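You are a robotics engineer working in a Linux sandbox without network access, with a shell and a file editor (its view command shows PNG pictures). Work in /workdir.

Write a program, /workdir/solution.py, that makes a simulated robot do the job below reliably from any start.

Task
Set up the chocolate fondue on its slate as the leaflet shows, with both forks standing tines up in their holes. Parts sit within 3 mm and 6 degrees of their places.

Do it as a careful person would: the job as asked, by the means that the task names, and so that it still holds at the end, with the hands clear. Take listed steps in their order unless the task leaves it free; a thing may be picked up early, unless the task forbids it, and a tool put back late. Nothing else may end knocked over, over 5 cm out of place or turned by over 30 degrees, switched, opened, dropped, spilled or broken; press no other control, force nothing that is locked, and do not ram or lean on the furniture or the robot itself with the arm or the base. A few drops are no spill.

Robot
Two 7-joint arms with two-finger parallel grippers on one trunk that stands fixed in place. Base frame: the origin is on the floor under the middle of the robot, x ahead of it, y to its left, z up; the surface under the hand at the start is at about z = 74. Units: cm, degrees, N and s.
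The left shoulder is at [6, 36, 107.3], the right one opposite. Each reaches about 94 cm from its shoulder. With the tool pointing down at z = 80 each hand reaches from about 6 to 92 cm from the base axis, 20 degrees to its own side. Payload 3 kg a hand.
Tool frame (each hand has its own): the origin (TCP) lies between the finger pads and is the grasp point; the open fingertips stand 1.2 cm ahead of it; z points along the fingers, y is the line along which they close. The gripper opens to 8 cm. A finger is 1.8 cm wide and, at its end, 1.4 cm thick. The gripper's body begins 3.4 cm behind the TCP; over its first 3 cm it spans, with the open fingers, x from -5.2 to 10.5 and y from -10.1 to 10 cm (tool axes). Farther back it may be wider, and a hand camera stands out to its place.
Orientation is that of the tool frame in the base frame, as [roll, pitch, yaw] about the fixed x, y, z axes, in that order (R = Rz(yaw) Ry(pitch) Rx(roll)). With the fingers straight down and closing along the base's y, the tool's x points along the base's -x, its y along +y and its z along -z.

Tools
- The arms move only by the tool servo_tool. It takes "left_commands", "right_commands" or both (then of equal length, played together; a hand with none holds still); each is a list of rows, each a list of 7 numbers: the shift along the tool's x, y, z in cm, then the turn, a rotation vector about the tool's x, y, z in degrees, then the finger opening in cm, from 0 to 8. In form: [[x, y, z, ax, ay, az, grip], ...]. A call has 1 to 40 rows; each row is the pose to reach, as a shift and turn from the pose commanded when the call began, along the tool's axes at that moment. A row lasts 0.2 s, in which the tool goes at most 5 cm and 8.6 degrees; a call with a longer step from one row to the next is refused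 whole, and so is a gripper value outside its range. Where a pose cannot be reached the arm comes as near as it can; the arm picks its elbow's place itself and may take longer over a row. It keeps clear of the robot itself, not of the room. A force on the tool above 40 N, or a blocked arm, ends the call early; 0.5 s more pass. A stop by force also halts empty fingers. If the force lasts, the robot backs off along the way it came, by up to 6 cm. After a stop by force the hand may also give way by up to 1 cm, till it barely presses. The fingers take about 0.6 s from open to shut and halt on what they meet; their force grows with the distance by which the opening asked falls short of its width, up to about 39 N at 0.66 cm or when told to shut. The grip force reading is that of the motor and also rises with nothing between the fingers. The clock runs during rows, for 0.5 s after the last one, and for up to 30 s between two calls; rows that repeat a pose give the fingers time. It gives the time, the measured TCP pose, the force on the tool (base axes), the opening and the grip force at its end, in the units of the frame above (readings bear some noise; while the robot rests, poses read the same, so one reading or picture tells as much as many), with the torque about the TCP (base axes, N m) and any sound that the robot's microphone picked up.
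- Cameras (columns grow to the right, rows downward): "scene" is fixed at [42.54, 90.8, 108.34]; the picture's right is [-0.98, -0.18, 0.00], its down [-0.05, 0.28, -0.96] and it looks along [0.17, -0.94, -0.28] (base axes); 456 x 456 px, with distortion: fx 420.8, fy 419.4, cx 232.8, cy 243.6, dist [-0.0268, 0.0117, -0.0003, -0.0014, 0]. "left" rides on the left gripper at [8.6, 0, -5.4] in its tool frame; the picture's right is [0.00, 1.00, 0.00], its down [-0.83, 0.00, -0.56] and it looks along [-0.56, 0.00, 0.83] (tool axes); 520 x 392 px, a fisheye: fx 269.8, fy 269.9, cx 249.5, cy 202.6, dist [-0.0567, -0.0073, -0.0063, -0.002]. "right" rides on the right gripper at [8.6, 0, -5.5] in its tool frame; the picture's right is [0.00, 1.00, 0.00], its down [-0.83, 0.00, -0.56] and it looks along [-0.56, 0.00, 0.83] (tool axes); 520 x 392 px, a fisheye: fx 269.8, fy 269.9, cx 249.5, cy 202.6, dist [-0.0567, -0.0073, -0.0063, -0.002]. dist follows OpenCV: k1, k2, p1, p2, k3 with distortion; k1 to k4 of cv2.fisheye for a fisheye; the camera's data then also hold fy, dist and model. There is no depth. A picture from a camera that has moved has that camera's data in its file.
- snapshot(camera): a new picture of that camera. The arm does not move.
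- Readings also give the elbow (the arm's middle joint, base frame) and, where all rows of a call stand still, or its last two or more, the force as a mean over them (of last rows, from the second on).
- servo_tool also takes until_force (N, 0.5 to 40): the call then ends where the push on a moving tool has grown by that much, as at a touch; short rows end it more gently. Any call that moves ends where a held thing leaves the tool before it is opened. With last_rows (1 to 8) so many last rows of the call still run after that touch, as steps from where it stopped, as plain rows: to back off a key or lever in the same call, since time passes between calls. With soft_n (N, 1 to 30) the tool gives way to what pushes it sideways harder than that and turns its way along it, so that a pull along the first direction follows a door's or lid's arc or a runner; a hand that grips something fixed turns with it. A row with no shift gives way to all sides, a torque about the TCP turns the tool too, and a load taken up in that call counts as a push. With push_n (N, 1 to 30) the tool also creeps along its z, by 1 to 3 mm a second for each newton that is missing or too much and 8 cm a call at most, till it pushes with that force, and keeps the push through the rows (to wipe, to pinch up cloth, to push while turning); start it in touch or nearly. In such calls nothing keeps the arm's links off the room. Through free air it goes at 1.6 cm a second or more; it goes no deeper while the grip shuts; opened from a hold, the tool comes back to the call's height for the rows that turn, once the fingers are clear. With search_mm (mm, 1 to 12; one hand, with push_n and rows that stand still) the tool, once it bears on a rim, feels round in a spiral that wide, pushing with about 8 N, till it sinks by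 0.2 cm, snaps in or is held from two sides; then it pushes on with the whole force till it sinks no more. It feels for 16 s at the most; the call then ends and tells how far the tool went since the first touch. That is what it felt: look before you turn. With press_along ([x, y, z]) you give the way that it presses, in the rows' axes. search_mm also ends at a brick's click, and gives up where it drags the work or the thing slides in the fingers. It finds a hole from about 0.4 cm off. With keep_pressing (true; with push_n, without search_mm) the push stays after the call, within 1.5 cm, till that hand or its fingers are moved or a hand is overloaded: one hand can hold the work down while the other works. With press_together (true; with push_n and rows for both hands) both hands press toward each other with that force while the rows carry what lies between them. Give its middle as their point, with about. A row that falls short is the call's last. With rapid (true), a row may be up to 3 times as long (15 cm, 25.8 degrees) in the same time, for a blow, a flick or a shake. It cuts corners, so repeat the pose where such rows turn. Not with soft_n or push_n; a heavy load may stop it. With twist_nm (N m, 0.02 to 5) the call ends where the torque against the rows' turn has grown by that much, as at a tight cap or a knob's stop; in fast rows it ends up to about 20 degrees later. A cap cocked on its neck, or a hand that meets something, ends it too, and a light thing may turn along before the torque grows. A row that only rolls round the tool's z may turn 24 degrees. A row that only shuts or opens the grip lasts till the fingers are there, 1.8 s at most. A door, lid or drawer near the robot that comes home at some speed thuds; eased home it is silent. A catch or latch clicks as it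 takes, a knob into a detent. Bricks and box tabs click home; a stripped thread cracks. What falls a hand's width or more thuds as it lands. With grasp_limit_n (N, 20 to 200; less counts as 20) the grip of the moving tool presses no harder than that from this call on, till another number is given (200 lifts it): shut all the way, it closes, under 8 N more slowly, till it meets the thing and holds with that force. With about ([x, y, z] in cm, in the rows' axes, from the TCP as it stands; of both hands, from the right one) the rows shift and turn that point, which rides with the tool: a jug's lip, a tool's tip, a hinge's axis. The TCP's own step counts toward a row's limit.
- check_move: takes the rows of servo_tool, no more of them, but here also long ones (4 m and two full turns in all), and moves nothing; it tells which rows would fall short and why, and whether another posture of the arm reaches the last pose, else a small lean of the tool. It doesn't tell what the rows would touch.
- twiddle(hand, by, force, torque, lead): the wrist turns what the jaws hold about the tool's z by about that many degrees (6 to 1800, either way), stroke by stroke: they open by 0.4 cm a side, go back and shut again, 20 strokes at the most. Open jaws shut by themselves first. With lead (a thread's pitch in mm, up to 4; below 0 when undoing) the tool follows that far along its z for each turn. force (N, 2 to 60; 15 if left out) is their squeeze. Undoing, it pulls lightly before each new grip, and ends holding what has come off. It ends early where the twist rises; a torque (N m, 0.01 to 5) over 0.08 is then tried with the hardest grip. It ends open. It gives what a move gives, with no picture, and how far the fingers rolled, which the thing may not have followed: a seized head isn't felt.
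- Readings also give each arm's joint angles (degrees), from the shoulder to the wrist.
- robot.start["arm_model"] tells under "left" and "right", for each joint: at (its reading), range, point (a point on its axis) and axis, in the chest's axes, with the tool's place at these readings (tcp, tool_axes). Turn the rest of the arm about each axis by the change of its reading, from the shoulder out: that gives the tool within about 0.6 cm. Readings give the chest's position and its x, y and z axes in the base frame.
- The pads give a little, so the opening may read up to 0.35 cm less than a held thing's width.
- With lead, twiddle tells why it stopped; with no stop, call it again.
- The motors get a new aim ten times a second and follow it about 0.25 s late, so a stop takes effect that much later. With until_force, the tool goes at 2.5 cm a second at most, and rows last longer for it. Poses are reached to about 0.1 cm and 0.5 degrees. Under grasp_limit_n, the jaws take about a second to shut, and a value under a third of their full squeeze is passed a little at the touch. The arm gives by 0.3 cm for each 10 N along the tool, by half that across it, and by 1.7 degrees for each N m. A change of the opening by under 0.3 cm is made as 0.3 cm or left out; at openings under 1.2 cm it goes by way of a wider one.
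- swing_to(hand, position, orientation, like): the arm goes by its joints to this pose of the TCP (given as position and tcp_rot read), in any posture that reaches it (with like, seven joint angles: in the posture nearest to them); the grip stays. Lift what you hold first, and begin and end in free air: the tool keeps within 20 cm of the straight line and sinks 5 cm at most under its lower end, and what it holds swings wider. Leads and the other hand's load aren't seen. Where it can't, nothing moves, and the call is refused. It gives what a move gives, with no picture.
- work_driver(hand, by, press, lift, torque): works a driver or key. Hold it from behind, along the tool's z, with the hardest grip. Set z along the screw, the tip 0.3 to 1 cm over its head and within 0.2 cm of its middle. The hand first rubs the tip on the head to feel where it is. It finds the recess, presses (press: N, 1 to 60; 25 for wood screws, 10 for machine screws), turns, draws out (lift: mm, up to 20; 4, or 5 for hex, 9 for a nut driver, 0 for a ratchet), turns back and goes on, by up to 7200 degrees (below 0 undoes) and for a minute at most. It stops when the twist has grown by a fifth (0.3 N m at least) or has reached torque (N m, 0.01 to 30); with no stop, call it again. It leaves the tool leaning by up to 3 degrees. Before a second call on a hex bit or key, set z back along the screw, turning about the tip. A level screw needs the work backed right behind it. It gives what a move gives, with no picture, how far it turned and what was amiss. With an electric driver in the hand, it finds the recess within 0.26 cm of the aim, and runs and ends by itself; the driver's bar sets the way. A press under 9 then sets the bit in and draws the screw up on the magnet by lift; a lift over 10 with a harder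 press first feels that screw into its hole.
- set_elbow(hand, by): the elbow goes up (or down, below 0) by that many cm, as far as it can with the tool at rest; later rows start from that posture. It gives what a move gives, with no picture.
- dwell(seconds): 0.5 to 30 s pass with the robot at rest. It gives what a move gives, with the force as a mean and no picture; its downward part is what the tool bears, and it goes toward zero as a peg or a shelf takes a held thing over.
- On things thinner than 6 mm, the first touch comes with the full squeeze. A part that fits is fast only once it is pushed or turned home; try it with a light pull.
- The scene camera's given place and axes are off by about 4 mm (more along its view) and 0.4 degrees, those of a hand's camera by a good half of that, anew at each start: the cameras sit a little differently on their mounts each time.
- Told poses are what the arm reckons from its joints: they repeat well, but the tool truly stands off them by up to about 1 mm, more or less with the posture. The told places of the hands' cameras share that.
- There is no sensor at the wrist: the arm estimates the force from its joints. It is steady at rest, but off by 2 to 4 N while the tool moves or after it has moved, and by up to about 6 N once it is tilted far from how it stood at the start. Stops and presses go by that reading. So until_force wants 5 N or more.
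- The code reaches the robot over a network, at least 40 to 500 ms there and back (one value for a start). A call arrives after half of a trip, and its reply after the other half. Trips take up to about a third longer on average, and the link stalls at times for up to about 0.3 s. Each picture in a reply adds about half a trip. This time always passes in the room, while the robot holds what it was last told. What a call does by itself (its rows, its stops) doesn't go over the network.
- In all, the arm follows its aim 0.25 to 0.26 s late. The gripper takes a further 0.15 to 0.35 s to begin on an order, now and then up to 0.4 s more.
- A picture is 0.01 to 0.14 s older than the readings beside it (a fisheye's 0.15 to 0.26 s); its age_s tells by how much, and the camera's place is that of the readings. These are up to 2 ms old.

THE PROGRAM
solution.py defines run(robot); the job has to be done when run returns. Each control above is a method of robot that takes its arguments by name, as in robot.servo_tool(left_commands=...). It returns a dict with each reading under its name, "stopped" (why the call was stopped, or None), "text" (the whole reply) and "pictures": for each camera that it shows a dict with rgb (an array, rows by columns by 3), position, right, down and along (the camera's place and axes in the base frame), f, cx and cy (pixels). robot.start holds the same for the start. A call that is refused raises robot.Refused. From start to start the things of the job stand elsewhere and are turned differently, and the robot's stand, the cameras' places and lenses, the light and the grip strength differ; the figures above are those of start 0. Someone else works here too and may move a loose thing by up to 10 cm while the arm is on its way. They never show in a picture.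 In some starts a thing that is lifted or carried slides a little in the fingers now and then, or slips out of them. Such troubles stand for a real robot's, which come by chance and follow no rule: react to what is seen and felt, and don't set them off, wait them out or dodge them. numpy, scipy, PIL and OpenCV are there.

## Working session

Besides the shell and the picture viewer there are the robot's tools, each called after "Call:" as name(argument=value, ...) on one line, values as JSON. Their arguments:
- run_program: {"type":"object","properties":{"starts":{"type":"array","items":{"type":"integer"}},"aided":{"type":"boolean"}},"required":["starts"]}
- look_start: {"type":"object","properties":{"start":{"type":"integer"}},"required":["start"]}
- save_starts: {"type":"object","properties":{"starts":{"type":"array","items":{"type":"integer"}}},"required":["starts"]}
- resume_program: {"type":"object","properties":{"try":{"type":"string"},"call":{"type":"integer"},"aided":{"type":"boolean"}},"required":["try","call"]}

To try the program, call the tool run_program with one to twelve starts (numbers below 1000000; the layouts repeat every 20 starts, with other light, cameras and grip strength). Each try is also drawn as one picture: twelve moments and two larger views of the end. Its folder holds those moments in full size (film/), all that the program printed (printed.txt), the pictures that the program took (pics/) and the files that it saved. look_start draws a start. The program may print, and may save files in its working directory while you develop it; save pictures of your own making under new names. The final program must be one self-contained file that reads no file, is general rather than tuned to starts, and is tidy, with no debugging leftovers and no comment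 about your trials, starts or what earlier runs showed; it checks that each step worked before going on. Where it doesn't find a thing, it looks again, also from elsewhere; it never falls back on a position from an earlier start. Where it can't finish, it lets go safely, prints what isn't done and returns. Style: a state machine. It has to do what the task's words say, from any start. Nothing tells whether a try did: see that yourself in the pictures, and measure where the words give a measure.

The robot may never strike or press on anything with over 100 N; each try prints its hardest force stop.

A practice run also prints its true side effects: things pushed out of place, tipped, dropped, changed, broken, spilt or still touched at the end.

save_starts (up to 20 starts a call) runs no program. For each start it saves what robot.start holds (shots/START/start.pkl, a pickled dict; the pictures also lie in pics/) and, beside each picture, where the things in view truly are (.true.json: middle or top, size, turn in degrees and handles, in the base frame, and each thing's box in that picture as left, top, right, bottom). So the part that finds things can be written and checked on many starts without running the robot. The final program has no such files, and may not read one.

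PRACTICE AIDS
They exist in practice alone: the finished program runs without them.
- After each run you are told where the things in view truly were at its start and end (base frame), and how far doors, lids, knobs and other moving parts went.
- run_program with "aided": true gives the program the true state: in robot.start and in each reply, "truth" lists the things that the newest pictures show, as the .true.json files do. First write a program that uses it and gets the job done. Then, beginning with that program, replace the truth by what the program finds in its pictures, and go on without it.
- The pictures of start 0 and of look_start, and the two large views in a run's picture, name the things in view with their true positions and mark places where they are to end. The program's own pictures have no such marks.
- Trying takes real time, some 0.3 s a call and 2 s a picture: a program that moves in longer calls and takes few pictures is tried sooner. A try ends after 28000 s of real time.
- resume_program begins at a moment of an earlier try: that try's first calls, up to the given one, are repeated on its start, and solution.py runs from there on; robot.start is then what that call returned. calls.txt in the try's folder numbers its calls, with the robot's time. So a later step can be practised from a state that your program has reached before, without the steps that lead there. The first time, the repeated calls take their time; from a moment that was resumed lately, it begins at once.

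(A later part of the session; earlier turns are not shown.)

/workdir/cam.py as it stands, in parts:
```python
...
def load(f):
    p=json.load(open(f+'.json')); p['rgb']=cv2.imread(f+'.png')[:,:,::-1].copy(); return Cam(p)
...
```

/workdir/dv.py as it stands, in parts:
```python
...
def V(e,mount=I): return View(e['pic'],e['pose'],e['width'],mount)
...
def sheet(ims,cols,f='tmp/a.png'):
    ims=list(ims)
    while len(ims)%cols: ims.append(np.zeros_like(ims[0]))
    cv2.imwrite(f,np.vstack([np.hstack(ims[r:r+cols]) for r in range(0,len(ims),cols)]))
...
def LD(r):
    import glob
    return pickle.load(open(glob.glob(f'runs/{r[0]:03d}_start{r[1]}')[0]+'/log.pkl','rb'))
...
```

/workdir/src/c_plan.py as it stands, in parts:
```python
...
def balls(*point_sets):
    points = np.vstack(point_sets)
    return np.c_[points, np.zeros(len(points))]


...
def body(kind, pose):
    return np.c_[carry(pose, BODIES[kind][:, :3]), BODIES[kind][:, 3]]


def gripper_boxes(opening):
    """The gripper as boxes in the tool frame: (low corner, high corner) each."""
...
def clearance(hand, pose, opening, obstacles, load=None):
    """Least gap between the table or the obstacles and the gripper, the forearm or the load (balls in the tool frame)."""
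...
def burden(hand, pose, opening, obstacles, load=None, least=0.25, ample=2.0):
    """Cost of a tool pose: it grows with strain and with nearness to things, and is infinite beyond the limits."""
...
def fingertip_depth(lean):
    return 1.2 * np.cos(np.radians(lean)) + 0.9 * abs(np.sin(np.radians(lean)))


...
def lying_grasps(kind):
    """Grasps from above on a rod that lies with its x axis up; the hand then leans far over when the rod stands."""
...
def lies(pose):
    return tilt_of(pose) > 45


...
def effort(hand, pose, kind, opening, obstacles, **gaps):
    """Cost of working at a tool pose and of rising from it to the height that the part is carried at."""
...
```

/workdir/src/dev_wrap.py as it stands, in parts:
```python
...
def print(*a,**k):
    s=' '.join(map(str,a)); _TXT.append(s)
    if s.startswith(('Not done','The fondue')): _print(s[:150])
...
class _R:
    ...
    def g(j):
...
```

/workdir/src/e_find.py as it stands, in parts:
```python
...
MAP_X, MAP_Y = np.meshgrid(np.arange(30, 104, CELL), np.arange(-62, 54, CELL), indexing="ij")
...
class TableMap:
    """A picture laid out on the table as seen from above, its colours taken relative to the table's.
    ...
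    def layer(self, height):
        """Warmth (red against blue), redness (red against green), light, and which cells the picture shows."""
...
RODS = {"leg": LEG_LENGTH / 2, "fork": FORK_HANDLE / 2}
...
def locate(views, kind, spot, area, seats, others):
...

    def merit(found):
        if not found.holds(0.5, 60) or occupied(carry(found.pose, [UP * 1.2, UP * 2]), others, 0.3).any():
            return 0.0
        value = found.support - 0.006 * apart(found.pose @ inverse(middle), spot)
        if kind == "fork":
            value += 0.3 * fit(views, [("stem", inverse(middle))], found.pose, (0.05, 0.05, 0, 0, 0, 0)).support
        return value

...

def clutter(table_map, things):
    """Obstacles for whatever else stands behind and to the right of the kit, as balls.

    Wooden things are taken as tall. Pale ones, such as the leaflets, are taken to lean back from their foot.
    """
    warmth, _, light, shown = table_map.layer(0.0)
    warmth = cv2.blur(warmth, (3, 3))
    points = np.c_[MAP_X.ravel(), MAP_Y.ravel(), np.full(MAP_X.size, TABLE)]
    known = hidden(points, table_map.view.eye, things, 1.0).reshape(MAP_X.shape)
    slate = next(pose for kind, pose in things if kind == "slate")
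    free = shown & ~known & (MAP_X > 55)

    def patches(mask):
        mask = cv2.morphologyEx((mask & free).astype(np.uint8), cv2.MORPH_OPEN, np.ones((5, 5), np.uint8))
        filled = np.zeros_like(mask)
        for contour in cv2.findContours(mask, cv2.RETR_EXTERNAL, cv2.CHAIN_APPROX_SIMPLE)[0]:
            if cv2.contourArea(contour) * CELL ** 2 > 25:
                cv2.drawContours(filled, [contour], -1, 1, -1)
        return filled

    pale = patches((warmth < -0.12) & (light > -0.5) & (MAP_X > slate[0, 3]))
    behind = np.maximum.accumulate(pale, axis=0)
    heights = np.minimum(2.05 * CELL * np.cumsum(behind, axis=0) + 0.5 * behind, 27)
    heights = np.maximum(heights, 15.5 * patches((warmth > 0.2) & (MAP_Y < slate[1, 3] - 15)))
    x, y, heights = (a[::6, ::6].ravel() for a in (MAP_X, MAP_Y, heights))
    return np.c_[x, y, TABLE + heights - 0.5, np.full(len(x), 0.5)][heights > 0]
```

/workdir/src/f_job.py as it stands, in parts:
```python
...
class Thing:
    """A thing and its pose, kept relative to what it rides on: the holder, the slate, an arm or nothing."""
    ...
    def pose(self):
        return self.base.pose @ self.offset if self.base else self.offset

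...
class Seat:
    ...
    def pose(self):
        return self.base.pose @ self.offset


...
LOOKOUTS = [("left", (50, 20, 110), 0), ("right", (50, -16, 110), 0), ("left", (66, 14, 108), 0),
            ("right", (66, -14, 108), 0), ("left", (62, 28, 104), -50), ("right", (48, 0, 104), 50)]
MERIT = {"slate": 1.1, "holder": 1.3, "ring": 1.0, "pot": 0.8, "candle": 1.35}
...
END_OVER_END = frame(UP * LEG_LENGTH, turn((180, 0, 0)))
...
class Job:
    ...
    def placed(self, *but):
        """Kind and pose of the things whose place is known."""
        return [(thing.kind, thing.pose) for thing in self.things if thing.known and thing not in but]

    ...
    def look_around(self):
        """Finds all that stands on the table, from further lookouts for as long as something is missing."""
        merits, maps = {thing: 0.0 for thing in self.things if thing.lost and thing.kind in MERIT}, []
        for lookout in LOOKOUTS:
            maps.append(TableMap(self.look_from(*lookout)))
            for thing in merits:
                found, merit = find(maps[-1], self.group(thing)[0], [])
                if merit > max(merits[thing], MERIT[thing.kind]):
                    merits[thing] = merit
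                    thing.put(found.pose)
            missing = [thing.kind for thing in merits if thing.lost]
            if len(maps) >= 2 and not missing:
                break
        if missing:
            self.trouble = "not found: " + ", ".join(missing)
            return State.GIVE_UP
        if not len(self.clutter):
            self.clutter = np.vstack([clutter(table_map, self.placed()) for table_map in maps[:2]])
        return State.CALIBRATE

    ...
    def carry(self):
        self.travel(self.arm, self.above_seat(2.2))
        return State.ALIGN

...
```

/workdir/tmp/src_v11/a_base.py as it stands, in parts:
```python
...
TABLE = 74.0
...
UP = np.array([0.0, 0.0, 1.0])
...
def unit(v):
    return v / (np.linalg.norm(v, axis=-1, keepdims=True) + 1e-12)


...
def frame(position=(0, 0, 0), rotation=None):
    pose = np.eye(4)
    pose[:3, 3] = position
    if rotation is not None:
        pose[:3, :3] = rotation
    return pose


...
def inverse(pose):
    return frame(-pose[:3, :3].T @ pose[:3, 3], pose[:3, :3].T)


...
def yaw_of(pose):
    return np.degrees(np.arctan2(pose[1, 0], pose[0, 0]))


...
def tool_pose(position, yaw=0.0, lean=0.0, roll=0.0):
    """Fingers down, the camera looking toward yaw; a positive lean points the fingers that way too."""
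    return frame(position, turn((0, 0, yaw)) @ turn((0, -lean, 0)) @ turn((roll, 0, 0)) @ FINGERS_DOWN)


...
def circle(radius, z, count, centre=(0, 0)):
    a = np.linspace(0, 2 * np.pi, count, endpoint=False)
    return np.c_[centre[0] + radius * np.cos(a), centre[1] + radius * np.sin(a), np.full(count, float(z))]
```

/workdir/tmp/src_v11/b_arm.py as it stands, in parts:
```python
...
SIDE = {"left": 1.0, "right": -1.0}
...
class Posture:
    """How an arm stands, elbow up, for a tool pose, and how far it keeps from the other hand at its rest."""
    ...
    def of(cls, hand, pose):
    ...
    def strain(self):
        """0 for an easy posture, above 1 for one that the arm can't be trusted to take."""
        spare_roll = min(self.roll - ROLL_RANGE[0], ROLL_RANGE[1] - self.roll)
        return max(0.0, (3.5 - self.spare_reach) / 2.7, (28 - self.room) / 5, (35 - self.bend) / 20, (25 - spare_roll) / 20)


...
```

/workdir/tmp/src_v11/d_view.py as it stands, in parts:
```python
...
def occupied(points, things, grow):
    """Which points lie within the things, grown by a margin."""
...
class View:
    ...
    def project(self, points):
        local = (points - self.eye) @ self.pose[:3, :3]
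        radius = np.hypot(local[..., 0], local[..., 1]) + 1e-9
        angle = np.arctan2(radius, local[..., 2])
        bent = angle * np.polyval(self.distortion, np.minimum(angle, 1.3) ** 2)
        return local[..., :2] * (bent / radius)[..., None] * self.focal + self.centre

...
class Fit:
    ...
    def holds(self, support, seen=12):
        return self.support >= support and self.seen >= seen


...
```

```bash
cd /workdir && python an.py 014 2>&1 | grep -v "forced drop" | cut -c1-190
```

```text
== runs/014_start0 64 pics; lowers 6
    carry leg 1 t100.7 | DROP leg 11 25 [60.16  6.58 79.19]
    search leg 1 t111.0 | LOCATE leg 3 0.62 211 [45.09 10.25 74.52] [ 0.11 -0.99  0.01]
    search leg 1 t111.0 | truth [([60.9, -7.2, 79.6], -76.0, 0), ([62.3, -12.6, 79.6], -76.0, 0), ([45.5, 6.3, 74.7], 7.0, 90)]
    feel leg 3 t193.1 | lower True [-0.79 -0.82  3.15] -> [-0.78 -0.83  0.36] [-0.7, 0.8, 2.6]
    feel leg 3 t193.1 | slid -0.56
    insert leg 3 t200.8 | lower True [ 0.01 -0.04  1.2 ] -> [0.05 0.03 0.71] [0.1, -0.1, 1.8]
    check leg 3 t209.6 | TROUBLE the leg isn't where it was
    search leg 3 t211.8 | LOCATE leg 3 0.8 192 [66.06  6.6  75.2 ] [-0.    0.01  1.  ]
    search leg 3 t211.8 | truth [([60.9, -7.2, 79.6], -76.0, 0), ([62.3, -12.6, 79.6], -76.0, 0), ([66.1, 6.6, 79.0], 52.0, 180)]
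    carry leg 1 t272.6 | DROP leg 20 24 [70.4  13.48 78.2 ]
    search leg 1 t285.4 | LOCATE leg 3 0.77 191 [70.34 13.47 75.66] [ 0.13 -0.19  0.97]
    search leg 1 t285.4 | truth [([70.8, 12.7, 79.4], -112.0, 13), ([62.3, -12.6, 79.6], -76.0, 0), ([66.1, 6.6, 79.0], 52.0, 180)]
    insert leg 1 t337.8 | lower True [0.01 0.   1.17] -> [-0.01  0.04  0.79] [-1.1, 1.2, -3.8]
    carry leg 2 t367.6 | SOUND ['heard: thud']
    carry leg 2 t367.6 | DROP leg 16 33 [62.49  4.49 83.66]
    recover leg 2 t373.9 | SOUND ['heard: thud']
    search leg 2 t379.3 | LOCATE leg 3 0.0 0 [62.49  4.49 83.66] [-0.   -0.01  1.  ]
    search leg 2 t379.3 | truth [([70.3, 13.3, 79.0], -82.0, 0), ([24.8, 14.0, 0.7], 53.0, 90), ([66.1, 6.6, 79.0], 52.0, 180)]
    search leg 2 t379.3 | LOCATE leg 7 0.5 192 [70.93 47.92 78.95] [-0.33 -0.7   0.63]
    search leg 2 t379.3 | truth [([70.3, 13.3, 79.0], -82.0, 0), ([24.8, 14.0, 0.7], 53.0, 90), ([66.1, 6.6, 79.0], 52.0, 180)]
    approach leg 2 t465.1 | STOP stopped in row 9 (left hand): the arm was blocked; the commanded pose is now the measured one
    approach leg 2 t465.1 | SETBACK stopped in row 9 (left hand): the arm was blocked; the commanded pose is now the measured one
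    approach leg 2 t489.8 | STOP stopped in row 10 (left hand): the arm was blocked (hand on something outside); the commanded pose is now
    approach leg 2 t489.8 | SETBACK stopped in row 10 (left hand): the arm was blocked (hand on something outside); the commanded pose is 
    approach leg 2 t509.9 | TROUBLE the leg isn't where it was
    search leg 2 t519.8 | STOP stopped in row 12 (left hand): the force on the tool passed its limit at 45 N (the readings are from afte
    search leg 2 t519.8 | SETBACK stopped in row 12 (left hand): the force on the tool passed its limit at 45 N (the readings are from a
    search leg 2 t524.2 | STOP stopped in row 5 (left hand): the force on the tool passed its limit at 56 N (the readings are from after
    search leg 2 t524.2 | SETBACK stopped in row 5 (left hand): the force on the tool passed its limit at 56 N (the readings are from af
    search leg 2 t528.5 | STOP stopped in row 4 (left hand): the force on the tool passed its limit at 52 N (the readings are from after
    search leg 2 t528.5 | SETBACK stopped in row 4 (left hand): the force on the tool passed its limit at 52 N (the readings are from af
    search leg 2 t531.1 | STOP stopped in row 4 (left hand): the force on the tool passed its limit at 57 N (the readings are from after
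    search leg 2 t531.1 | SETBACK stopped in row 4 (left hand): the force on the tool passed its limit at 57 N (the readings are from af
    park leg 2 t535.2 | Not done: leg 2, ring, pot, fork 1, fork 2 (stopped in row 4 (left hand): the force on the tool passed its lim
    [26] lift leg true offset in tool [ 0.49 -0.02 -0.35] tilt 91 w 1.29
== runs/014_start10 95 pics; lowers 12
    carry candle t68.2 | DROP candle 6 27 [59.96  0.92 79.11]
    search candle t80.2 | LOCATE candle 3 0.98 156 [56.58  1.   74.02] [0.01 0.   1.  ]
    search candle t80.2 | truth [([56.6, 0.9, 74.9], -175.0, 0)]
    approach candle t92.8 | TROUBLE the candle has moved
    carry ring t328.8 | SOUND ['heard: thud']
    carry ring t328.8 | DROP ring 7 24 [58.79 14.71 85.09]
    search ring t339.6 | LOCATE ring 3 0.63 503 [53.97 18.4  74.02] [-0.    0.01  1.  ]
    search ring t339.6 | truth [([54.0, 18.4, 74.5], 99.0, 0)]
    carry fork 1 t492.4 | DROP fork 6 28 [ 76.92 -13.01  78.75]
    feel fork 1 t505.4 | lower True [-1.13 -0.    3.75] -> [-1.41  0.02  3.76] [-1.5, 0.8, 1.2]
    feel fork 1 t505.4 | slid 2.36
    insert fork 1 t513.0 | lower True [-0.02 -0.02  1.65] -> [ 0.01 -0.04  1.4 ] [-1.1, -0.1, 2.0]
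    insert fork 1 t513.0 | lower True [ 0.01 -0.04  1.4 ] -> [ 0.02 -0.04  1.35] [0.1, 1.5, 0.0]
    feel fork 1 t525.2 | lower True [-1.05 -0.03  3.04] -> [-1.08 -0.01  1.39] [-0.4, 1.6, 2.1]
    feel fork 1 t525.2 | slid 2.38
    carry fork 2 t559.7 | DROP fork 3 36 [ 81.1  -11.03  87.55]
    search fork 2 t567.7 | LOCATE fork 3 0.64 135 [ 81.15 -11.07  75.2 ] [ 0.01 -0.    1.  ]
    search fork 2 t567.7 | truth [([81.3, -11.1, 83.3], -93.0, 0), ([63.7, -2.4, 82.7], 179.0, 1)]
    approach fork 2 t582.3 | SETBACK no clear way
    [73] align fork true offset in tool [ 0.5  -0.28  2.35] tilt 3 w 0.13
    [74] align fork true offset in tool [-0.07  0.02  2.43] tilt 5 w 0.1
== runs/014_start11 85 pics; lowers 12
    carry candle t73.5 | DROP candle 13 18 [65.67 -3.84 78.22]
    search candle t87.8 | LOCATE candle 3 1.0 120 [65.6  -3.79 75.36] [ 0.01 -0.01  1.  ]
    search candle t87.8 | truth [([65.5, -3.8, 76.3], 26.0, 0)]
    carry leg 2 t164.6 | DROP leg 25 30 [61.39 -5.81 78.21]
    feel leg 2 t178.4 | lower True [-0.87  0.64  1.55] -> [-0.81  0.59  1.42] [0.7, -1.6, -0.3]
    feel leg 2 t178.4 | slid 2.62
    insert leg 2 t184.5 | lower True [-0.04 -0.08  1.27] -> [-0.01 -0.18  1.25] [1.6, -2.3, 1.8]
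    insert leg 2 t184.5 | lower True [-0.01 -0.18  1.25] -> [-0.06 -0.31  1.25] [0.9, -1.9, 1.1]
    feel leg 2 t202.0 | lower True [-1.05 -0.3   1.77] -> [-1.01 -0.32  1.28] [1.0, 0.7, -0.3]
    feel leg 2 t202.0 | slid 3.04
    carry leg 3 t245.6 | STOP stopped in row 13 (right hand): the held thing left the tool; the commanded pose is now the measured one
    carry leg 3 t245.6 | SOUND ['heard: thud']
    carry leg 3 t245.6 | SETBACK stopped in row 13 (right hand): the held thing left the tool; the commanded pose is now the measured o
    search leg 3 t254.6 | LOCATE leg 3 0.77 216 [58.28 -6.95 74.61] [-0.19 -0.98  0.02]
    search leg 3 t254.6 | truth [([57.6, -10.8, 74.7], -10.0, 90), ([61.4, -5.9, 79.0], -24.0, 0), ([65.9, 0.7, 79.0], -34.0, 0)]
    feel slot t325.3 | lower True [0.37 0.98 3.02] -> [0.36 0.97 0.87] [3.4, 1.6, 0.3]
    feel slot t325.3 | slid -0.02
    check slot t351.8 | TROUBLE the leg doesn't sit as it should
    carry fork 2 t574.7 | DROP fork 22 29 [77.72 -1.78 78.64]
    search fork 2 t588.0 | LOCATE fork 3 0.73 164 [78.24 -4.63 76.21] [ 0.37 -0.93 -0.04]
    search fork 2 t588.0 | truth [([74.7, 4.4, 82.7], -155.0, 0), ([81.4, -12.2, 75.5], -148.0, 98)]
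    choose fork 2 t601.2 | TROUBLE no hand can get at the fork
    park fork 2 t601.2 | Not done: fork 2 (no hand can get at the fork).
    [26] align leg true offset in tool [0.53 0.03 3.07] tilt 0 w 0.78
    [27] align leg true offset in tool [ 0.11 -0.15  3.16] tilt 7 w 0.78
    [28] align leg true offset in tool [-0.04 -0.01  2.96] tilt 8 w 0.78
== runs/014_start12 98 pics; lowers 11
    carry candle t65.5 | DROP candle 5 20 [64.07  4.67 79.09]
    search candle t75.5 | LOCATE candle 3 0.98 155 [58.08  0.6  73.99] [ 0.04 -0.02  1.  ]
    search candle t75.5 | truth [([58.1, 0.5, 74.9], 57.0, 0)]
    insert candle t121.6 | lower True [0.04 0.   0.81] -> [0.06 0.02 0.5 ] [0.5, 0.7, 1.7]
    feel leg 1 t157.3 | lower True [-0.08  1.11  2.98] -> [-0.02  1.12  0.92] [1.3, 0.7, 2.1]
    feel leg 1 t157.3 | slid 2.6
    carry ring t291.5 | SOUND ['heard: thud']
    carry ring t291.5 | DROP ring 7 23 [58.99 22.22 84.98]
    search ring t301.7 | LOCATE ring 3 0.68 499 [52.99 25.12 73.99] [-0.02 -0.01  1.  ]
    search ring t301.7 | truth [([53.0, 25.1, 74.5], -86.0, 0)]
    insert ring t371.0 | lower True [-0.1   0.08  1.14] -> [-0.08  0.11  0.91] [1.3, 1.1, -0.8]
    carry pot t417.7 | DROP pot 1 24 [71.24 33.72 80.77]
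    search pot t426.6 | LOCATE pot 3 0.85 424 [71.14 33.33 74.  ] [-0.02 -0.01  1.  ]
    search pot t426.6 | truth [([73.2, 34.8, 76.9], 126.0, 0)]
    carry fork 2 t546.5 | DROP fork 26 31 [65.52 18.35 78.14]
    search fork 2 t559.6 | LOCATE fork 3 0.94 136 [65.44 18.35 74.58] [ 0. -0.  1.]
    search fork 2 t559.6 | truth [([64.7, 11.3, 82.7], -5.0, 0), ([65.5, 18.3, 82.7], -8.0, 0)]
    [25] lift leg true offset in tool [0.13 0.03 2.62] tilt 1 w 1.29
    [55] lift ring true offset in tool [ 0.24 -0.1   0.06] tilt 0 w 2.81
== runs/014_start13 102 pics; lowers 9
    approach candle t50.5 | TROUBLE the candle isn't where it was
    search candle t65.4 | LOCATE candle 3 0.0 0 [43.55  7.31 74.  ] [0. 0. 1.]
    search candle t65.4 | truth [([48.0, -1.3, 74.9], -5.0, 0)]
    search candle t65.4 | LOCATE candle 7 0.96 286 [47.96 -1.28 73.99] [-0.    0.03  1.  ]
    search candle t65.4 | truth [([48.0, -1.3, 74.9], -5.0, 0)]
    carry candle t142.5 | DROP candle 13 19 [57.35 13.15 79.08]
    search candle t156.5 | LOCATE candle 3 1.0 120 [57.34 13.04 75.39] [0.01 0.02 1.  ]
    search candle t156.5 | truth [([57.4, 13.0, 76.3], 2.0, 0)]
    carry leg 3 t299.2 | SOUND ['heard: thud']
    carry leg 3 t299.2 | DROP leg 25 46 [60.11  2.01 83.74]
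    search leg 3 t313.5 | LOCATE leg 3 0.85 201 [60.63  0.76 74.  ] [-0.  0.  1.]
    search leg 3 t313.5 | truth [([53.2, 15.0, 79.0], 155.0, 0), ([60.7, 0.7, 77.9], 156.0, 0), ([61.2, 15.7, 79.0], -25.0, 0)]
    carry fork 1 t475.9 | DROP fork 9 24 [70.02  3.39 78.79]
    search fork 1 t486.3 | LOCATE fork 3 0.88 182 [70.05 -0.59 73.85] [-0. -0.  1.]
    search fork 1 t486.3 | truth [([70.1, -0.7, 82.1], -76.0, 1), ([70.0, -11.1, 83.3], -96.0, 0)]
    carry fork 1 t526.6 | DROP fork 7 27 [74.55 -3.44 78.81]
    search fork 1 t536.7 | LOCATE fork 3 0.73 160 [75.94 -7.22 74.19] [0.47 0.88 0.04]
    search fork 1 t536.7 | truth [([70.1, -0.7, 82.1], -76.0, 1), ([79.9, 0.1, 74.5], 151.0, 90)]
    grasp fork 1 t585.4 | SETBACK the fingers missed the fork
    insert fork 1 t633.5 | lower True [-0.01 -0.02  1.63] -> [-0.02 -0.12  1.38] [0.3, -0.4, 0.1]
    insert fork 1 t633.5 | lower True [-0.02 -0.12  1.38] -> [-0.05  0.    1.35] [-1.9, 0.5, -0.4]
    align fork 1 t640.9 | SETBACK the fork has slipped out
    search fork 1 t646.1 | LOCATE fork 3 0.91 129 [69.51 11.29 74.12] [ 0. -0.  1.]
    search fork 1 t646.1 | truth [([69.6, 11.2, 82.7], 155.0, 0), ([79.9, 0.1, 74.5], 151.0, 90)]
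    insert fork 1 t701.4 | lower True [-0.07 -0.1   1.65] -> [-0.02 -0.04  1.41] [-0.9, 0.5, 0.7]
    choose fork 1 t717.3 | TROUBLE no hand can get at the fork
    park fork 1 t717.3 | Not done: fork 2 (no hand can get at the fork).
    [57] align ring true offset in tool [0.17 0.14 0.69] tilt 3 w 2.8
    [64] lift pot true offset in tool [ 0.08 -0.3  -0.03] tilt 1 w 0.56
    [89] align fork true offset in tool [ 0.27  0.02 -0.07] tilt 1 w 0.2
    [91] align fork true offset in tool [0.45 0.04 3.06] tilt 0 w 0.08
== runs/014_start4 86 pics; lowers 14
    carry candle t65.2 | DROP candle 12 16 [68.76 -0.63 78.18]
    search candle t78.4 | LOCATE candle 3 1.0 120 [68.83 -0.64 75.32] [ 0.03 -0.    1.  ]
    search candle t78.4 | truth [([68.7, -0.7, 76.3], 50.0, 0)]
    feel leg 1 t124.3 | lower True [-1.12 -0.08  3.06] -> [-1.07 -0.16  1.03] [0.9, 0.3, -0.6]
    feel leg 1 t124.3 | slid 1.59
    insert leg 1 t131.6 | lower True [-0.04 -0.05  1.14] -> [ 0.01 -0.04  0.72] [-0.2, 0.6, -1.5]
    insert leg 2 t181.1 | lower True [ 0.06 -0.05  1.14] -> [-0.01 -0.04  0.82] [0.1, 0.3, -0.8]
    insert leg 2 t181.1 | lower True [-0.01 -0.04  0.82] -> [ 0.   -0.01  0.76] [0.4, 0.8, -1.4]
    feel leg 2 t192.5 | lower True [-0.13  1.02  2.01] -> [-0.11  1.01  0.94] [1.7, 0.5, 0.0]
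    feel leg 2 t192.5 | slid -0.01
    insert leg 2 t198.7 | lower True [0.01 0.   1.15] -> [-0.01 -0.02  0.8 ] [1.8, 1.8, 0.0]
    carry leg 3 t225.4 | DROP leg 5 28 [ 57.74 -18.59  86.72]
    search leg 3 t234.7 | LOCATE leg 3 0.84 192 [ 57.41 -21.73  75.75] [0.01 0.   1.  ]
    search leg 3 t234.7 | truth [([64.2, -0.1, 79.0], 38.0, 0), ([57.4, -21.8, 79.6], -100.0, 0), ([71.5, 3.0, 79.0], 33.0, 0)]
    insert ring t350.7 | lower True [-0.02  0.02  1.1 ] -> [-0.02  0.01  0.88] [1.9, 0.3, 1.6]
    carry pot t403.7 | DROP pot 1 43 [71.93 15.47 80.78]
    search pot t411.7 | LOCATE pot 3 0.86 420 [71.89 15.44 74.  ] [-0.03 -0.01  1.  ]
    search pot t411.7 | truth [([72.2, 17.9, 76.9], 168.0, 0)]
    [18] lift leg true offset in tool [-0.11  0.01  1.47] tilt 0 w 1.32
== runs/014_start8 46 pics; lowers 2
    approach candle t50.1 | TROUBLE the candle isn't where it was
    search candle t66.2 | LOCATE candle 3 0.98 153 [80.68 27.31 73.93] [0.03 0.03 1.  ]
    search candle t66.2 | truth [([80.8, 27.3, 74.9], 115.0, 0)]
    carry candle t110.4 | DROP candle 5 24 [79.77 22.17 79.03]
    search candle t124.2 | LOCATE candle 3 0.97 155 [80.47 25.72 73.9 ] [-0.  0.  1.]
    search candle t124.2 | truth [([80.5, 25.7, 74.9], 110.0, 0)]
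    carry leg 2 t272.3 | SOUND ['heard: thud']
    carry leg 2 t272.3 | DROP leg 8 26 [68.31 -4.79 85.16]
    search leg 2 t284.2 | LOCATE leg 3 0.0 0 [68.32 -4.79 85.15] [0. 0. 1.]
    search leg 2 t284.2 | truth [([31.2, -1.1, 0.7], 18.0, 90), ([58.4, -17.7, 79.6], -113.0, 0), ([76.7, 1.8, 79.0], -114.0, 0)]
    search leg 2 t284.2 | LOCATE leg 7 0.0 0 [68.32 -4.79 85.15] [0. 0. 1.]
    search leg 2 t284.2 | truth [([31.2, -1.1, 0.7], 18.0, 90), ([58.4, -17.7, 79.6], -113.0, 0), ([76.7, 1.8, 79.0], -114.0, 0)]
    search leg 2 t284.2 | TROUBLE not found: leg
    park leg 2 t334.9 | Not done: leg 2, leg 3, ring, pot, fork 1, fork 2 (not found: leg).
== runs/014_start9 50 pics; lowers 7
    insert leg 1 t110.0 | lower True [0.02 0.01 1.15] -> [ 0.04 -0.01  0.84] [-0.4, -1.2, 1.6]
    insert leg 1 t110.0 | lower True [ 0.04 -0.01  0.84] -> [ 0.03 -0.02  0.82] [0.3, -2.1, 2.4]
    feel leg 1 t117.4 | lower True [0.53 0.99 2.06] -> [0.54 0.92 0.94] [-1.1, -1.8, 1.8]
    feel leg 1 t117.4 | slid 0.01
    carry leg 2 t158.9 | DROP leg 22 36 [63.12  6.54 85.26]
    search leg 2 t171.6 | LOCATE leg 3 0.63 206 [62.93  3.16 76.57] [-0.07 -1.   -0.  ]
    search leg 2 t171.6 | truth [([62.7, -0.8, 76.7], -3.0, 90), ([63.0, -19.4, 79.6], -86.0, 0), ([66.9, 3.3, 79.0], -32.0, 0)]
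    carry leg 2 t217.7 | DROP leg 2 28 [ 62.94 -19.23  84.15]
    search leg 2 t225.7 | LOCATE leg 3 0.0 0 [ 62.94 -19.23  84.15] [0. 0. 1.]
    search leg 2 t225.7 | truth [([62.7, -0.8, 76.7], -3.0, 90), ([67.2, -27.8, 74.7], -39.0, 90), ([66.9, 3.3, 79.0], -32.0, 0)]
    search leg 2 t225.7 | LOCATE leg 7 0.79 490 [ 69.7  -24.74  74.54] [-0.65 -0.76  0.05]
    search leg 2 t225.7 | truth [([62.7, -0.8, 76.7], -3.0, 90), ([67.2, -27.8, 74.7], -39.0, 90), ([66.9, 3.3, 79.0], -32.0, 0)]
    feel leg 3 t363.0 | lower True [ 0.5  -0.89  3.18] -> [ 0.5  -0.88  1.15] [1.0, 0.4, 0.3]
    feel leg 3 t363.0 | slid 0.28
    choose leg 3 t382.1 | TROUBLE no hand can get at the leg
    park leg 3 t382.1 | Not done: leg 2, ring, pot, fork 1, fork 2 (no hand can get at the leg).
    [47] align leg true offset in tool [-0.27  0.03  0.03] tilt 1 w 1.3
```

```bash
cd /workdir && cat mc2.py | head -50; cat > why.py <<'P'
exec(open('dv.py').read()); exec(open('src/f_job.py').read())
import sys
def world(e,kind,pos,axis):
    W=[(k,p) for k,p,_ in e['world'] if p is not None]
    z=unit(np.array(axis)); x=unit(UP-z[2]*z); P=frame(pos,np.c_[x,np.cross(z,x),z])
    return W,P
for a in sys.argv[1:]:
    r,s=map(int,a.split(':')); L=LD((r,s)); e=L[-1]
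    W=[(k,p) for k,p,_ in e['world'] if p is not None]
    import re
    txt=open(f'runs/{r:03d}_start{s}/dev.txt').read()
    ly=[(k,p) for k,p in W if k in RODS and lies(p)]
    if ly: kind,P=ly[0]; W=[w for w in W if w[1] is not P]
    else:
        m=re.findall(r'LOCATE (\w+) \d+ [\d.]+ \d+ \[([^\]]*)\] \[([^\]]*)\]',txt)[-1]; kind=m[0]
        W,P=world(e,kind,np.array(m[1].split(),float),np.array(m[2].split(),float))
    obs=np.vstack([e['clutter']]+[body(*w) for w in W]); slate=Thing('slate',None,W[0][1]); holder=Thing('holder',None,W[1][1])
    print('==',a,kind,P[:3,3],P[:3,2],'slate',slate.pose[:2,3],round(yaw_of(slate.pose)))
    for end in ([I,END_OVER_END] if kind=='leg' else [I]):
      for hand in SIDE:
        G=list(lying_grasps(kind)); ok=[g for g in G if np.isfinite(effort(hand,P@end@g.pose,kind,g.jaws,obs))]
        reach=sum(Posture.of(hand,P@end@g.pose).strain()<1 for g in G); cl=sum(clearance(hand,P@end@g.pose,g.jaws,obs)>.25 for g in G)
        anyg=0
        for z in np.arange(.8,(7.1 if kind=='leg' else 13),.8):
            for lean in range(-40,41,10):
                for yaw in (0,180):
                    T=frame(carry(P,(0,0,z))+UP*(fingertip_depth(lean)-.5),tool_pose((0,0,0),np.degrees(np.arctan2(P[1,2],P[0,2]))+yaw,lean)[:3,:3])
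                    anyg+=np.isfinite(burden(hand,T,2.2,obs))
        print(hand,'picks',len(ok),'of',len(G),'reachable',reach,'clear',cl,'any top grasp',anyg)
P
python why.py 14:9 14:11 14:13 12:1 12:3 12:7
```

```text
exec(open('mc1.py').read().split("if __name__")[0])
def G(kind,leans,places,obl=(0,),rolls=(0,)):
    for lean in leans:
        for z in places:
            r=.62 if kind=='leg' else .53
            for o in obl:
              for ro in rolls:
                rise=fingertip_depth(90-abs(lean))-r+.08+ (2.55*np.sin(np.radians(abs(ro))))*0
                p=tool_pose((rise,0,z),0 if lean<0 else 180,lean)
                yield frame((0,0,z))@frame(rotation=turn((o,0,ro)))@frame((0,0,-z))@p, 2.3+1.8*np.sin(np.radians(abs(o)))
for kind in('leg','fork'):
    R=[]
    pl=(6.0,5.2) if kind=='leg' else (5.6,); wide=(6.2,5.2,4.2) if kind=='leg' else (4.4,5.8,8.5,10.5,12.5); allp=wide if kind=='leg' else wide+(1,2.7)
    L0=(-75,-82,-68,65,75); L1=(-82,-68,-55,-42,42,55,68,82)
    sets=[(L0,pl),(L1,pl),(L0,wide),(L1,wide),(L1,allp),(L1,wide,(0,25,-25)),(L1,allp,(0,25,-25,45,-45))]
    for i in range(50):
        P,things,cl,free,z=sample(kind); obs=np.vstack([cl]+[body(*t) for t in things])
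        Qs=(P,P@frame((0,0,LEG_LENGTH),turn((180,0,0))))[:1+(kind=='leg')]
        R.append([any(effort(h,Q@g,kind,j,obs)<99 for Q in Qs for h in SIDE for g,j in G(kind,*s)) for s in sets])
    print(kind,np.mean(R,0))
== 14:9 leg [62.93  3.16 76.57] [-0.07 -1.   -0.  ] slate [62.8   2.36] -93
left picks 1 of 42 reachable 18 clear 2 any top grasp 26
right picks 2 of 42 reachable 42 clear 2 any top grasp 34
left picks 0 of 42 reachable 42 clear 0 any top grasp 26
right picks 0 of 42 reachable 16 clear 0 any top grasp 34
== 14:11 fork [78.24 -4.63 76.21] [ 0.37 -0.93 -0.04] slate [68.69 -2.3 ] 26
left picks 0 of 70 reachable 0 clear 0 any top grasp 0
right picks 0 of 70 reachable 4 clear 0 any top grasp 6
== 14:13 fork [75.94 -7.22 74.19] [0.47 0.88 0.04] slate [60.48 11.67] -25
left picks 0 of 70 reachable 0 clear 0 any top grasp 0
right picks 0 of 70 reachable 0 clear 0 any top grasp 0
== 12:1 fork [55.54  7.77 76.06] [-0.56 -0.83  0.06] slate [60.88  0.97] 158
left picks 0 of 70 reachable 36 clear 2 any top grasp 0
right picks 0 of 70 reachable 26 clear 2 any top grasp 1
== 12:3 fork [64.53 -1.79 76.3 ] [0.7  0.72 0.03] slate [72.31 -0.46] 156
left picks 0 of 70 reachable 62 clear 0 any top grasp 0
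right picks 0 of 70 reachable 14 clear 0 any top grasp 0
== 12:7 fork [ 80.37 -15.47  74.51] [-0.56 -0.83  0.05] slate [69.04  2.46] -7
left picks 0 of 70 reachable 0 clear 0 any top grasp 0
right picks 0 of 70 reachable 64 clear 0 any top grasp 2
```

View /workdir/runs/014_start0/film.png

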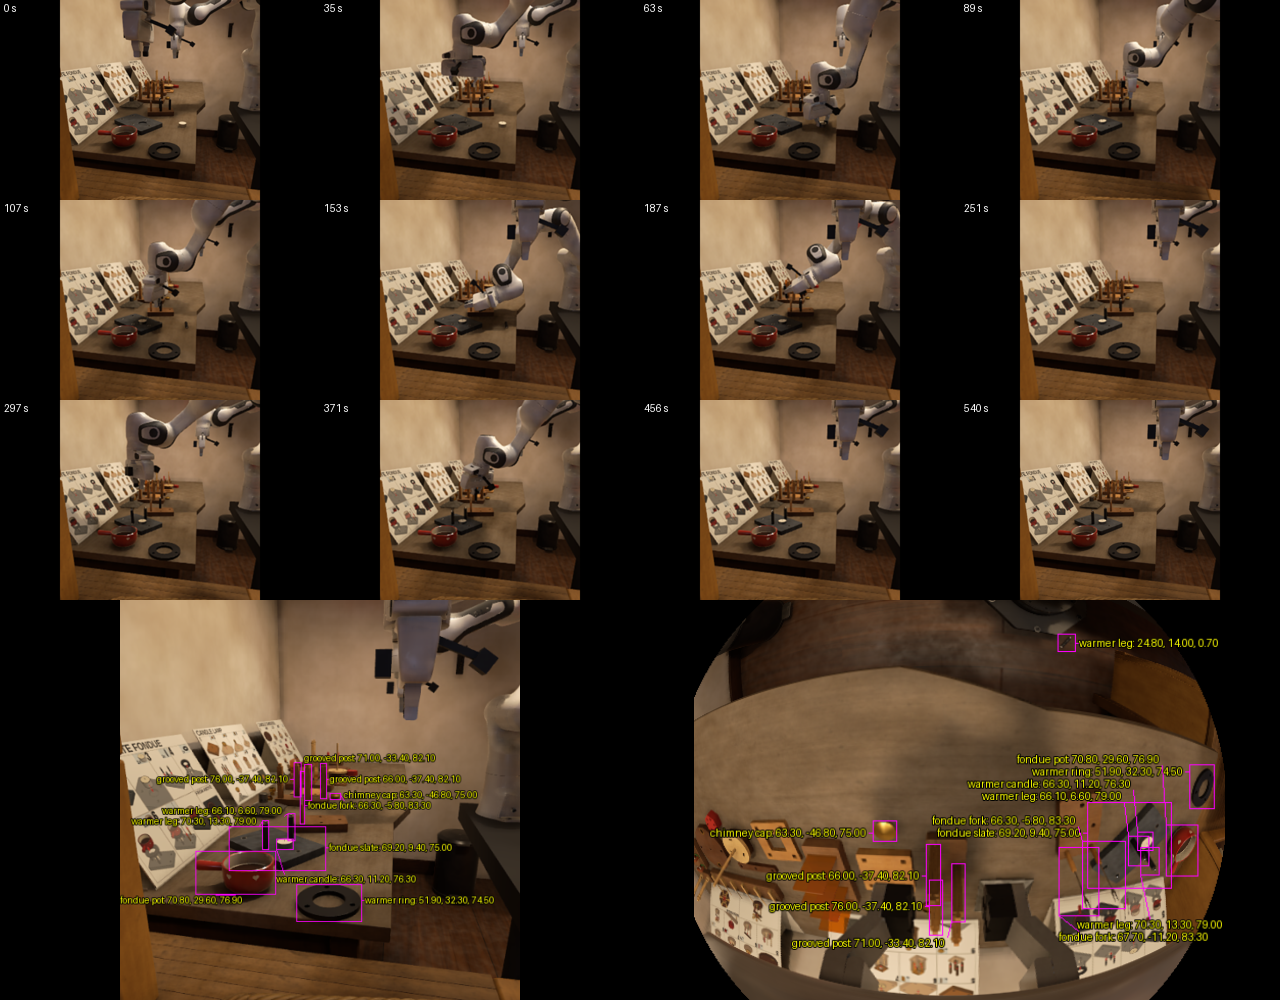

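```bash
cd /workdir && python - <<'P'
exec(open('dv.py').read())
ims=[]
for r,s in ((14,0),(14,13),(14,11),(14,12),(12,3),(12,5)):
    L=LD((r,s)); e=L[0]
    im=(255*(e['pic']['rgb']/255)**.6).astype(np.uint8)[:,:,::-1].copy(); v=V(e)
    for y in range(30,75,10):
        px=v.project(np.c_[np.arange(40,101,2.),np.full(31,y),np.full(31,74.)])
        for p in px: cv2.circle(im,tuple(int(x) for x in p),1,(0,255,0),-1)
        cv2.putText(im,str(y),tuple(int(x) for x in px[2]),0,.4,(0,255,255),1)
    for x in range(40,101,10):
        p=v.project(np.array([[x,30,74.]]))[0]; cv2.putText(im,str(x),tuple(int(x) for x in p),0,.4,(255,255,0),1)
    cv2.putText(im,f'{r}:{s}',(3,14),0,.5,(255,255,0),1)
    ims.append(im)
sheet(ims,3)
P
grep -n "plan leg 2" -A3 runs/014_start0/dev.txt | tail -16 | cut -c1-160
```

```text
172-    [50] relocate holder* s0.89/190 [0.05 0.04 0.   0.   0.   0.09]
--
194:    plan leg 2 left [70.93 47.92 78.95] [ 63.51 -21.07   2.75] [-167.33  -72.      0.  ] 0.9
195-sight leg 2 t456.5
196-    [60] measure_base slate s0.77/285 [ 0.06 -0.04  0.04  0.01  0.    0.02]
197-approach leg 2 t465.1
--
202:    plan leg 2 left [70.93 47.92 78.95] [ 63.51 -21.07   2.75] [-167.31  -72.      0.  ] 2.7
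203-sight leg 2 t477.2
204-    [61] measure_base slate s0.78/282 [ 0.01  0.01  0.02  0.01 -0.01  0.01]
205-approach leg 2 t489.8
--
210:    plan leg 2 left [70.93 47.92 78.95] [62.21  6.9   2.58] [-152.3  -44.     0. ] 3.4
211-sight leg 2 t500.7
212-    [62] measure_base slate s0.76/299 [-0.06 -0.02  0.04  0.03 -0.   -0.04]
213-approach leg 2 t509.9
```

View /workdir/tmp/a.png

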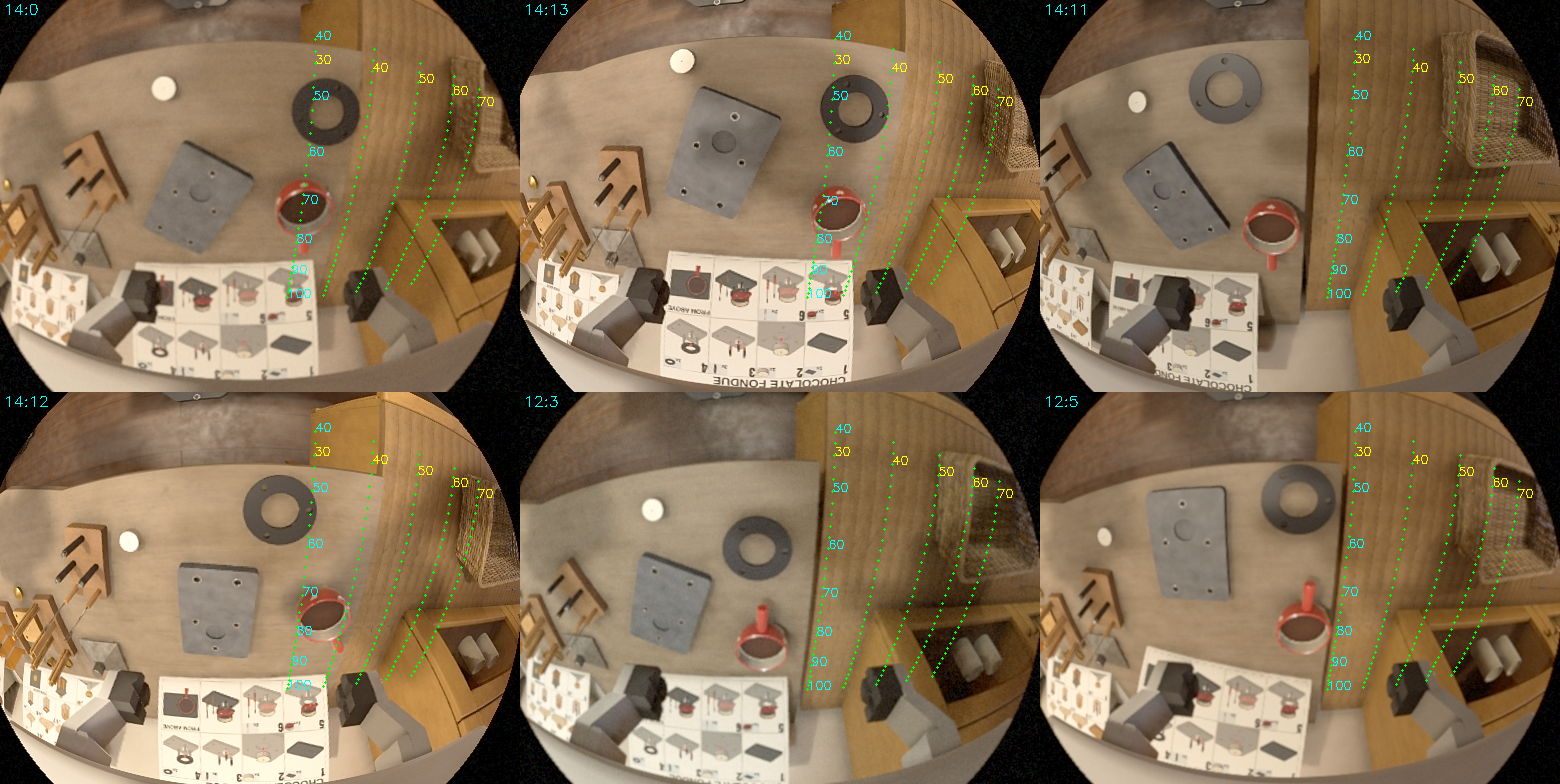

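```bash
cd /workdir && cat > edge.py <<'P'
exec(open('dv.py').read())
import glob
for d in sorted(glob.glob('runs/008*')+glob.glob('runs/009*')+glob.glob('runs/014*')):
    try: L=pickle.load(open(d+'/log.pkl','rb')); e=L[0]; v=V(e)
    except Exception as x: print(d,x); continue
    m=TableMap(v); w,r,l,sh=m.layer(0.0)
    rows=(MAP_X[:,0]>48)&(MAP_X[:,0]<68)
    prof=np.ma.median(np.ma.masked_array(w,~sh)[rows],axis=0).filled(np.nan); y=MAP_Y[0]
    print(d[5:],' '.join(f'{100*prof[np.argmin(abs(y-k))]:3.0f}' for k in range(20,54,2)))
P
python edge.py
```

```text
008_start101  -1  -2  -2   4  10  11  12  50  55  48  40  42  49  45  47  59  63
008_start103  -3  -1   3   8  97  53  51  61  58  54  47  57  54  56  67  79  68
008_start104   2   1   5  11  11  12  16  57  63  58  49  45  53  51  52  65  68
008_start105  -1  -0  -0   2  24  55  52  59  56  52  59  55  50  57  69  72  62
008_start106   3   2   6  11  10  10  12  53  56  56  47  40  50  49  48  55  60
008_start107  11  11   9  11  13  15  15  54  56  54  47  41  51  52  52  57  68
008_start108   3   6   7  11  12  12   9   9   8  35  45  41  39  39  51  49  48
008_start109   2   7   9   9   8  11  12  51  57  51  43  41  48  45  45  56  57
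009_start110  -1  -3   2   7  51  57  50  61  58  54  57  59  51  52  67  67  59
009_start111   2   1  94  48  48  50  60  58  57  63  66  61  58  69  68  69  59
009_start112  -3 -15   4   6   2   1   6   7   2  -1  -2  -1  39  37  39  45  43
009_start113   3   7   9   9   8   7   7   7   2  -4  -2  -1  41  37  36  47  43
009_start114   2  -1  43  50  51  52  64  61  59  58  68  62  60  68  69  64  66
009_start115   1   1   4  10  81  56  53  63  60  55  51  62  57  59  75  79  75
009_start116  -3  -1   3   6   5  12  14  56  60  53  45  43  55  56  56  71  74
009_start117   0  -1   3  10  84  56  54  66  61  56  53  60  58  60  79  80  78
009_start118   1   1  64  46  47  48  59  56  56  63  64  63  59  68  67  68  70
009_start119   5  10  11  10   6   1   6   8  -6  -2  -1   0  39  38  48  44  44
009_start120   5   7   8   8   5  10  11   9   3  34  41  39  37  41  46  44  46
009_start122   1   5   9  13  12  14  16  54  60  56  46  41  51  51  49  57  65
014_start0   5   9  10  11   8  10  11  11   8  32  45  42  42  48  49  50  54
014_start10  -2  -4   1   7  16  58  57  62  58  54  62  54  48  56  67  69  59
014_start11   2   3 112  49  50  62  62  56  56  69  65  61  71  69  64  72  75
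014_start12 -12  -0   5   5  -1   2   6   5   1  -3  -4  -3  38  35  34  44  42
014_start13   7  11  12  12  11   9   9   8   2  -3  -2  -1  42  37  36  46  42
014_start4   2   1   1   6   6   1  10  42  56  49  43  49  50  45  48  61  59
014_start8   3   8  10  11  16  18  14  13  12  28  40  37  36  48  45  45  51
014_start9   1   6  10  14  12  16  18  56  63  56  46  43  50  46  48  56  59
```

```bash
cd /workdir && cat > sub.py <<'P'
def sub(p,*pairs):
    s=open(p).read()
    for a,b in pairs:
        assert s.count(a)==1,(p,a,s.count(a)); s=s.replace(a,b)
    open(p,'w').write(s)
P
python - <<'P'
from sub import sub
sub('src/e_find.py',
('''    def merit(found):
        if not found.holds(0.5, 60) or occupied(carry(found.pose, [UP * 1.2, UP * 2]), others, 0.3).any():
            return 0.0
''','''    def merit(found):
        hull = body(kind, found.pose @ inverse(middle))
        floats = (hull[:, 2] - hull[:, 3]).min() > TABLE + 0.5 and not occupied(hull[:, :3], others, 1.2).any()
        if floats or not found.holds(0.5, 60) or occupied(carry(found.pose, [UP * 1.2, UP * 2]), others, 0.3).any():
            return 0.0
'''),
('''def clutter(table_map, things):''','''def cabinet(table_map, slate):
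    """Obstacles for the tall cabinet that stands well in on the wooden sideboard to the table's left, as balls."""
    warmth, _, _, shown = table_map.layer(0.0)
    wooden = ((warmth > 0.25) & shown)[np.abs(MAP_X[:, 0] - 58) < 10].mean(axis=0) > 0.8
    edges = MAP_Y[0][wooden & (MAP_Y[0] > slate[1, 3] + 12)]
    if not len(edges):
        return np.zeros((0, 4))
    x, y, steps = 69.5, edges[0] + 12.5, np.arange(0, 30, 2.5)
    walls = [(x + step, y) for step in steps] + [(x, y + step) for step in steps[1:]]
    return np.array([(*point, z, 1.5) for point in walls for z in TABLE + np.arange(1, 60, 2.5)])


def clutter(table_map, things):'''))
sub('src/f_job.py',
('("left", (62, 28, 104), -50)','("left", (54, 22, 104), -50)'),
('''            self.clutter = np.vstack([clutter(table_map, self.placed()) for table_map in maps[:2]])
''','''            self.clutter = np.vstack([cabinet(maps[0], self.slate.pose), *[clutter(m, self.placed()) for m in maps[:2]]])
'''))
P
cat > cab.py <<'P'
exec(open('dv.py').read())
import glob
for d in sorted(glob.glob('runs/01[0124]*')):
    try: L=pickle.load(open(d+'/log.pkl','rb')); e=L[0]; v=V(e)
    except Exception as x: continue
    sl=L[-1]['world'][0][1]; C=cabinet(TableMap(v),sl)
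    def cl(e):
        P=e['pose']; local=carry(inverse(P),C[:,:3]); b=gripper_boxes(e['width'])
        beyond=np.maximum(b[:,0]-local[:,None],local[:,None]-b[:,1]); return np.linalg.norm(np.maximum(beyond,0),axis=2).min()-1.5
    g=[(round(cl(e),1),e['tag'],e['kind']) for e in L if e['hand']=='left']
    print(d[5:],'edge',C[0,1]-12.5,min(g))
P
python cab.py
```

```text
010_start110 edge 28.0 (np.float64(16.0), 'lift', 'pot')
010_start112 edge 43.25 (np.float64(13.7), 'lift', 'pot')
010_start114 edge 24.5 (np.float64(6.1), 'lift', 'pot')
010_start115 edge 27.75 (np.float64(2.7), 'approach', 'pot')
010_start117 edge 27.75 (np.float64(12.9), 'approach', 'pot')
011_start0 edge 38.0 (np.float64(23.4), 'search', 'leg')
011_start1 edge 33.0 (np.float64(12.0), 'approach', 'ring')
011_start2 edge 33.0 (np.float64(20.7), 'look_around', '')
011_start3 edge 27.75 (np.float64(14.3), 'search', 'leg')
011_start4 edge 33.5 (np.float64(19.9), 'search', 'leg')
011_start5 edge 28.25 (np.float64(17.4), 'look_around', '')
011_start6 edge 33.25 (np.float64(20.8), 'look_around', '')
011_start7 edge 33.25 (np.float64(20.8), 'look_around', '')
012_start1 edge 33.0 (np.float64(12.1), 'approach', 'ring')
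012_start2 edge 33.0 (np.float64(11.4), 'approach', 'ring')
012_start3 edge 27.75 (np.float64(13.7), 'approach', 'pot')
012_start4 edge 33.5 (np.float64(7.8), 'look_around', '')
012_start5 edge 28.25 (np.float64(17.5), 'look_around', '')
012_start6 edge 33.25 (np.float64(13.2), 'approach', 'pot')
012_start7 edge 33.25 (np.float64(18.6), 'approach', 'pot')
014_start0 edge 38.0 (np.float64(-0.3), 'approach', 'leg')
014_start10 edge 28.25 (np.float64(16.1), 'lift', 'pot')
014_start11 edge 23.25 (np.float64(2.0), 'lift', 'pot')
014_start12 edge 43.0 (np.float64(9.3), 'search', 'pot')
014_start13 edge 43.0 (np.float64(6.2), 'lift', 'pot')
014_start4 edge 33.5 (np.float64(14.2), 'approach', 'ring')
014_start8 edge 38.25 (np.float64(11.5), 'approach', 'candle')
014_start9 edge 33.0 (np.float64(19.6), 'search', 'leg')
```

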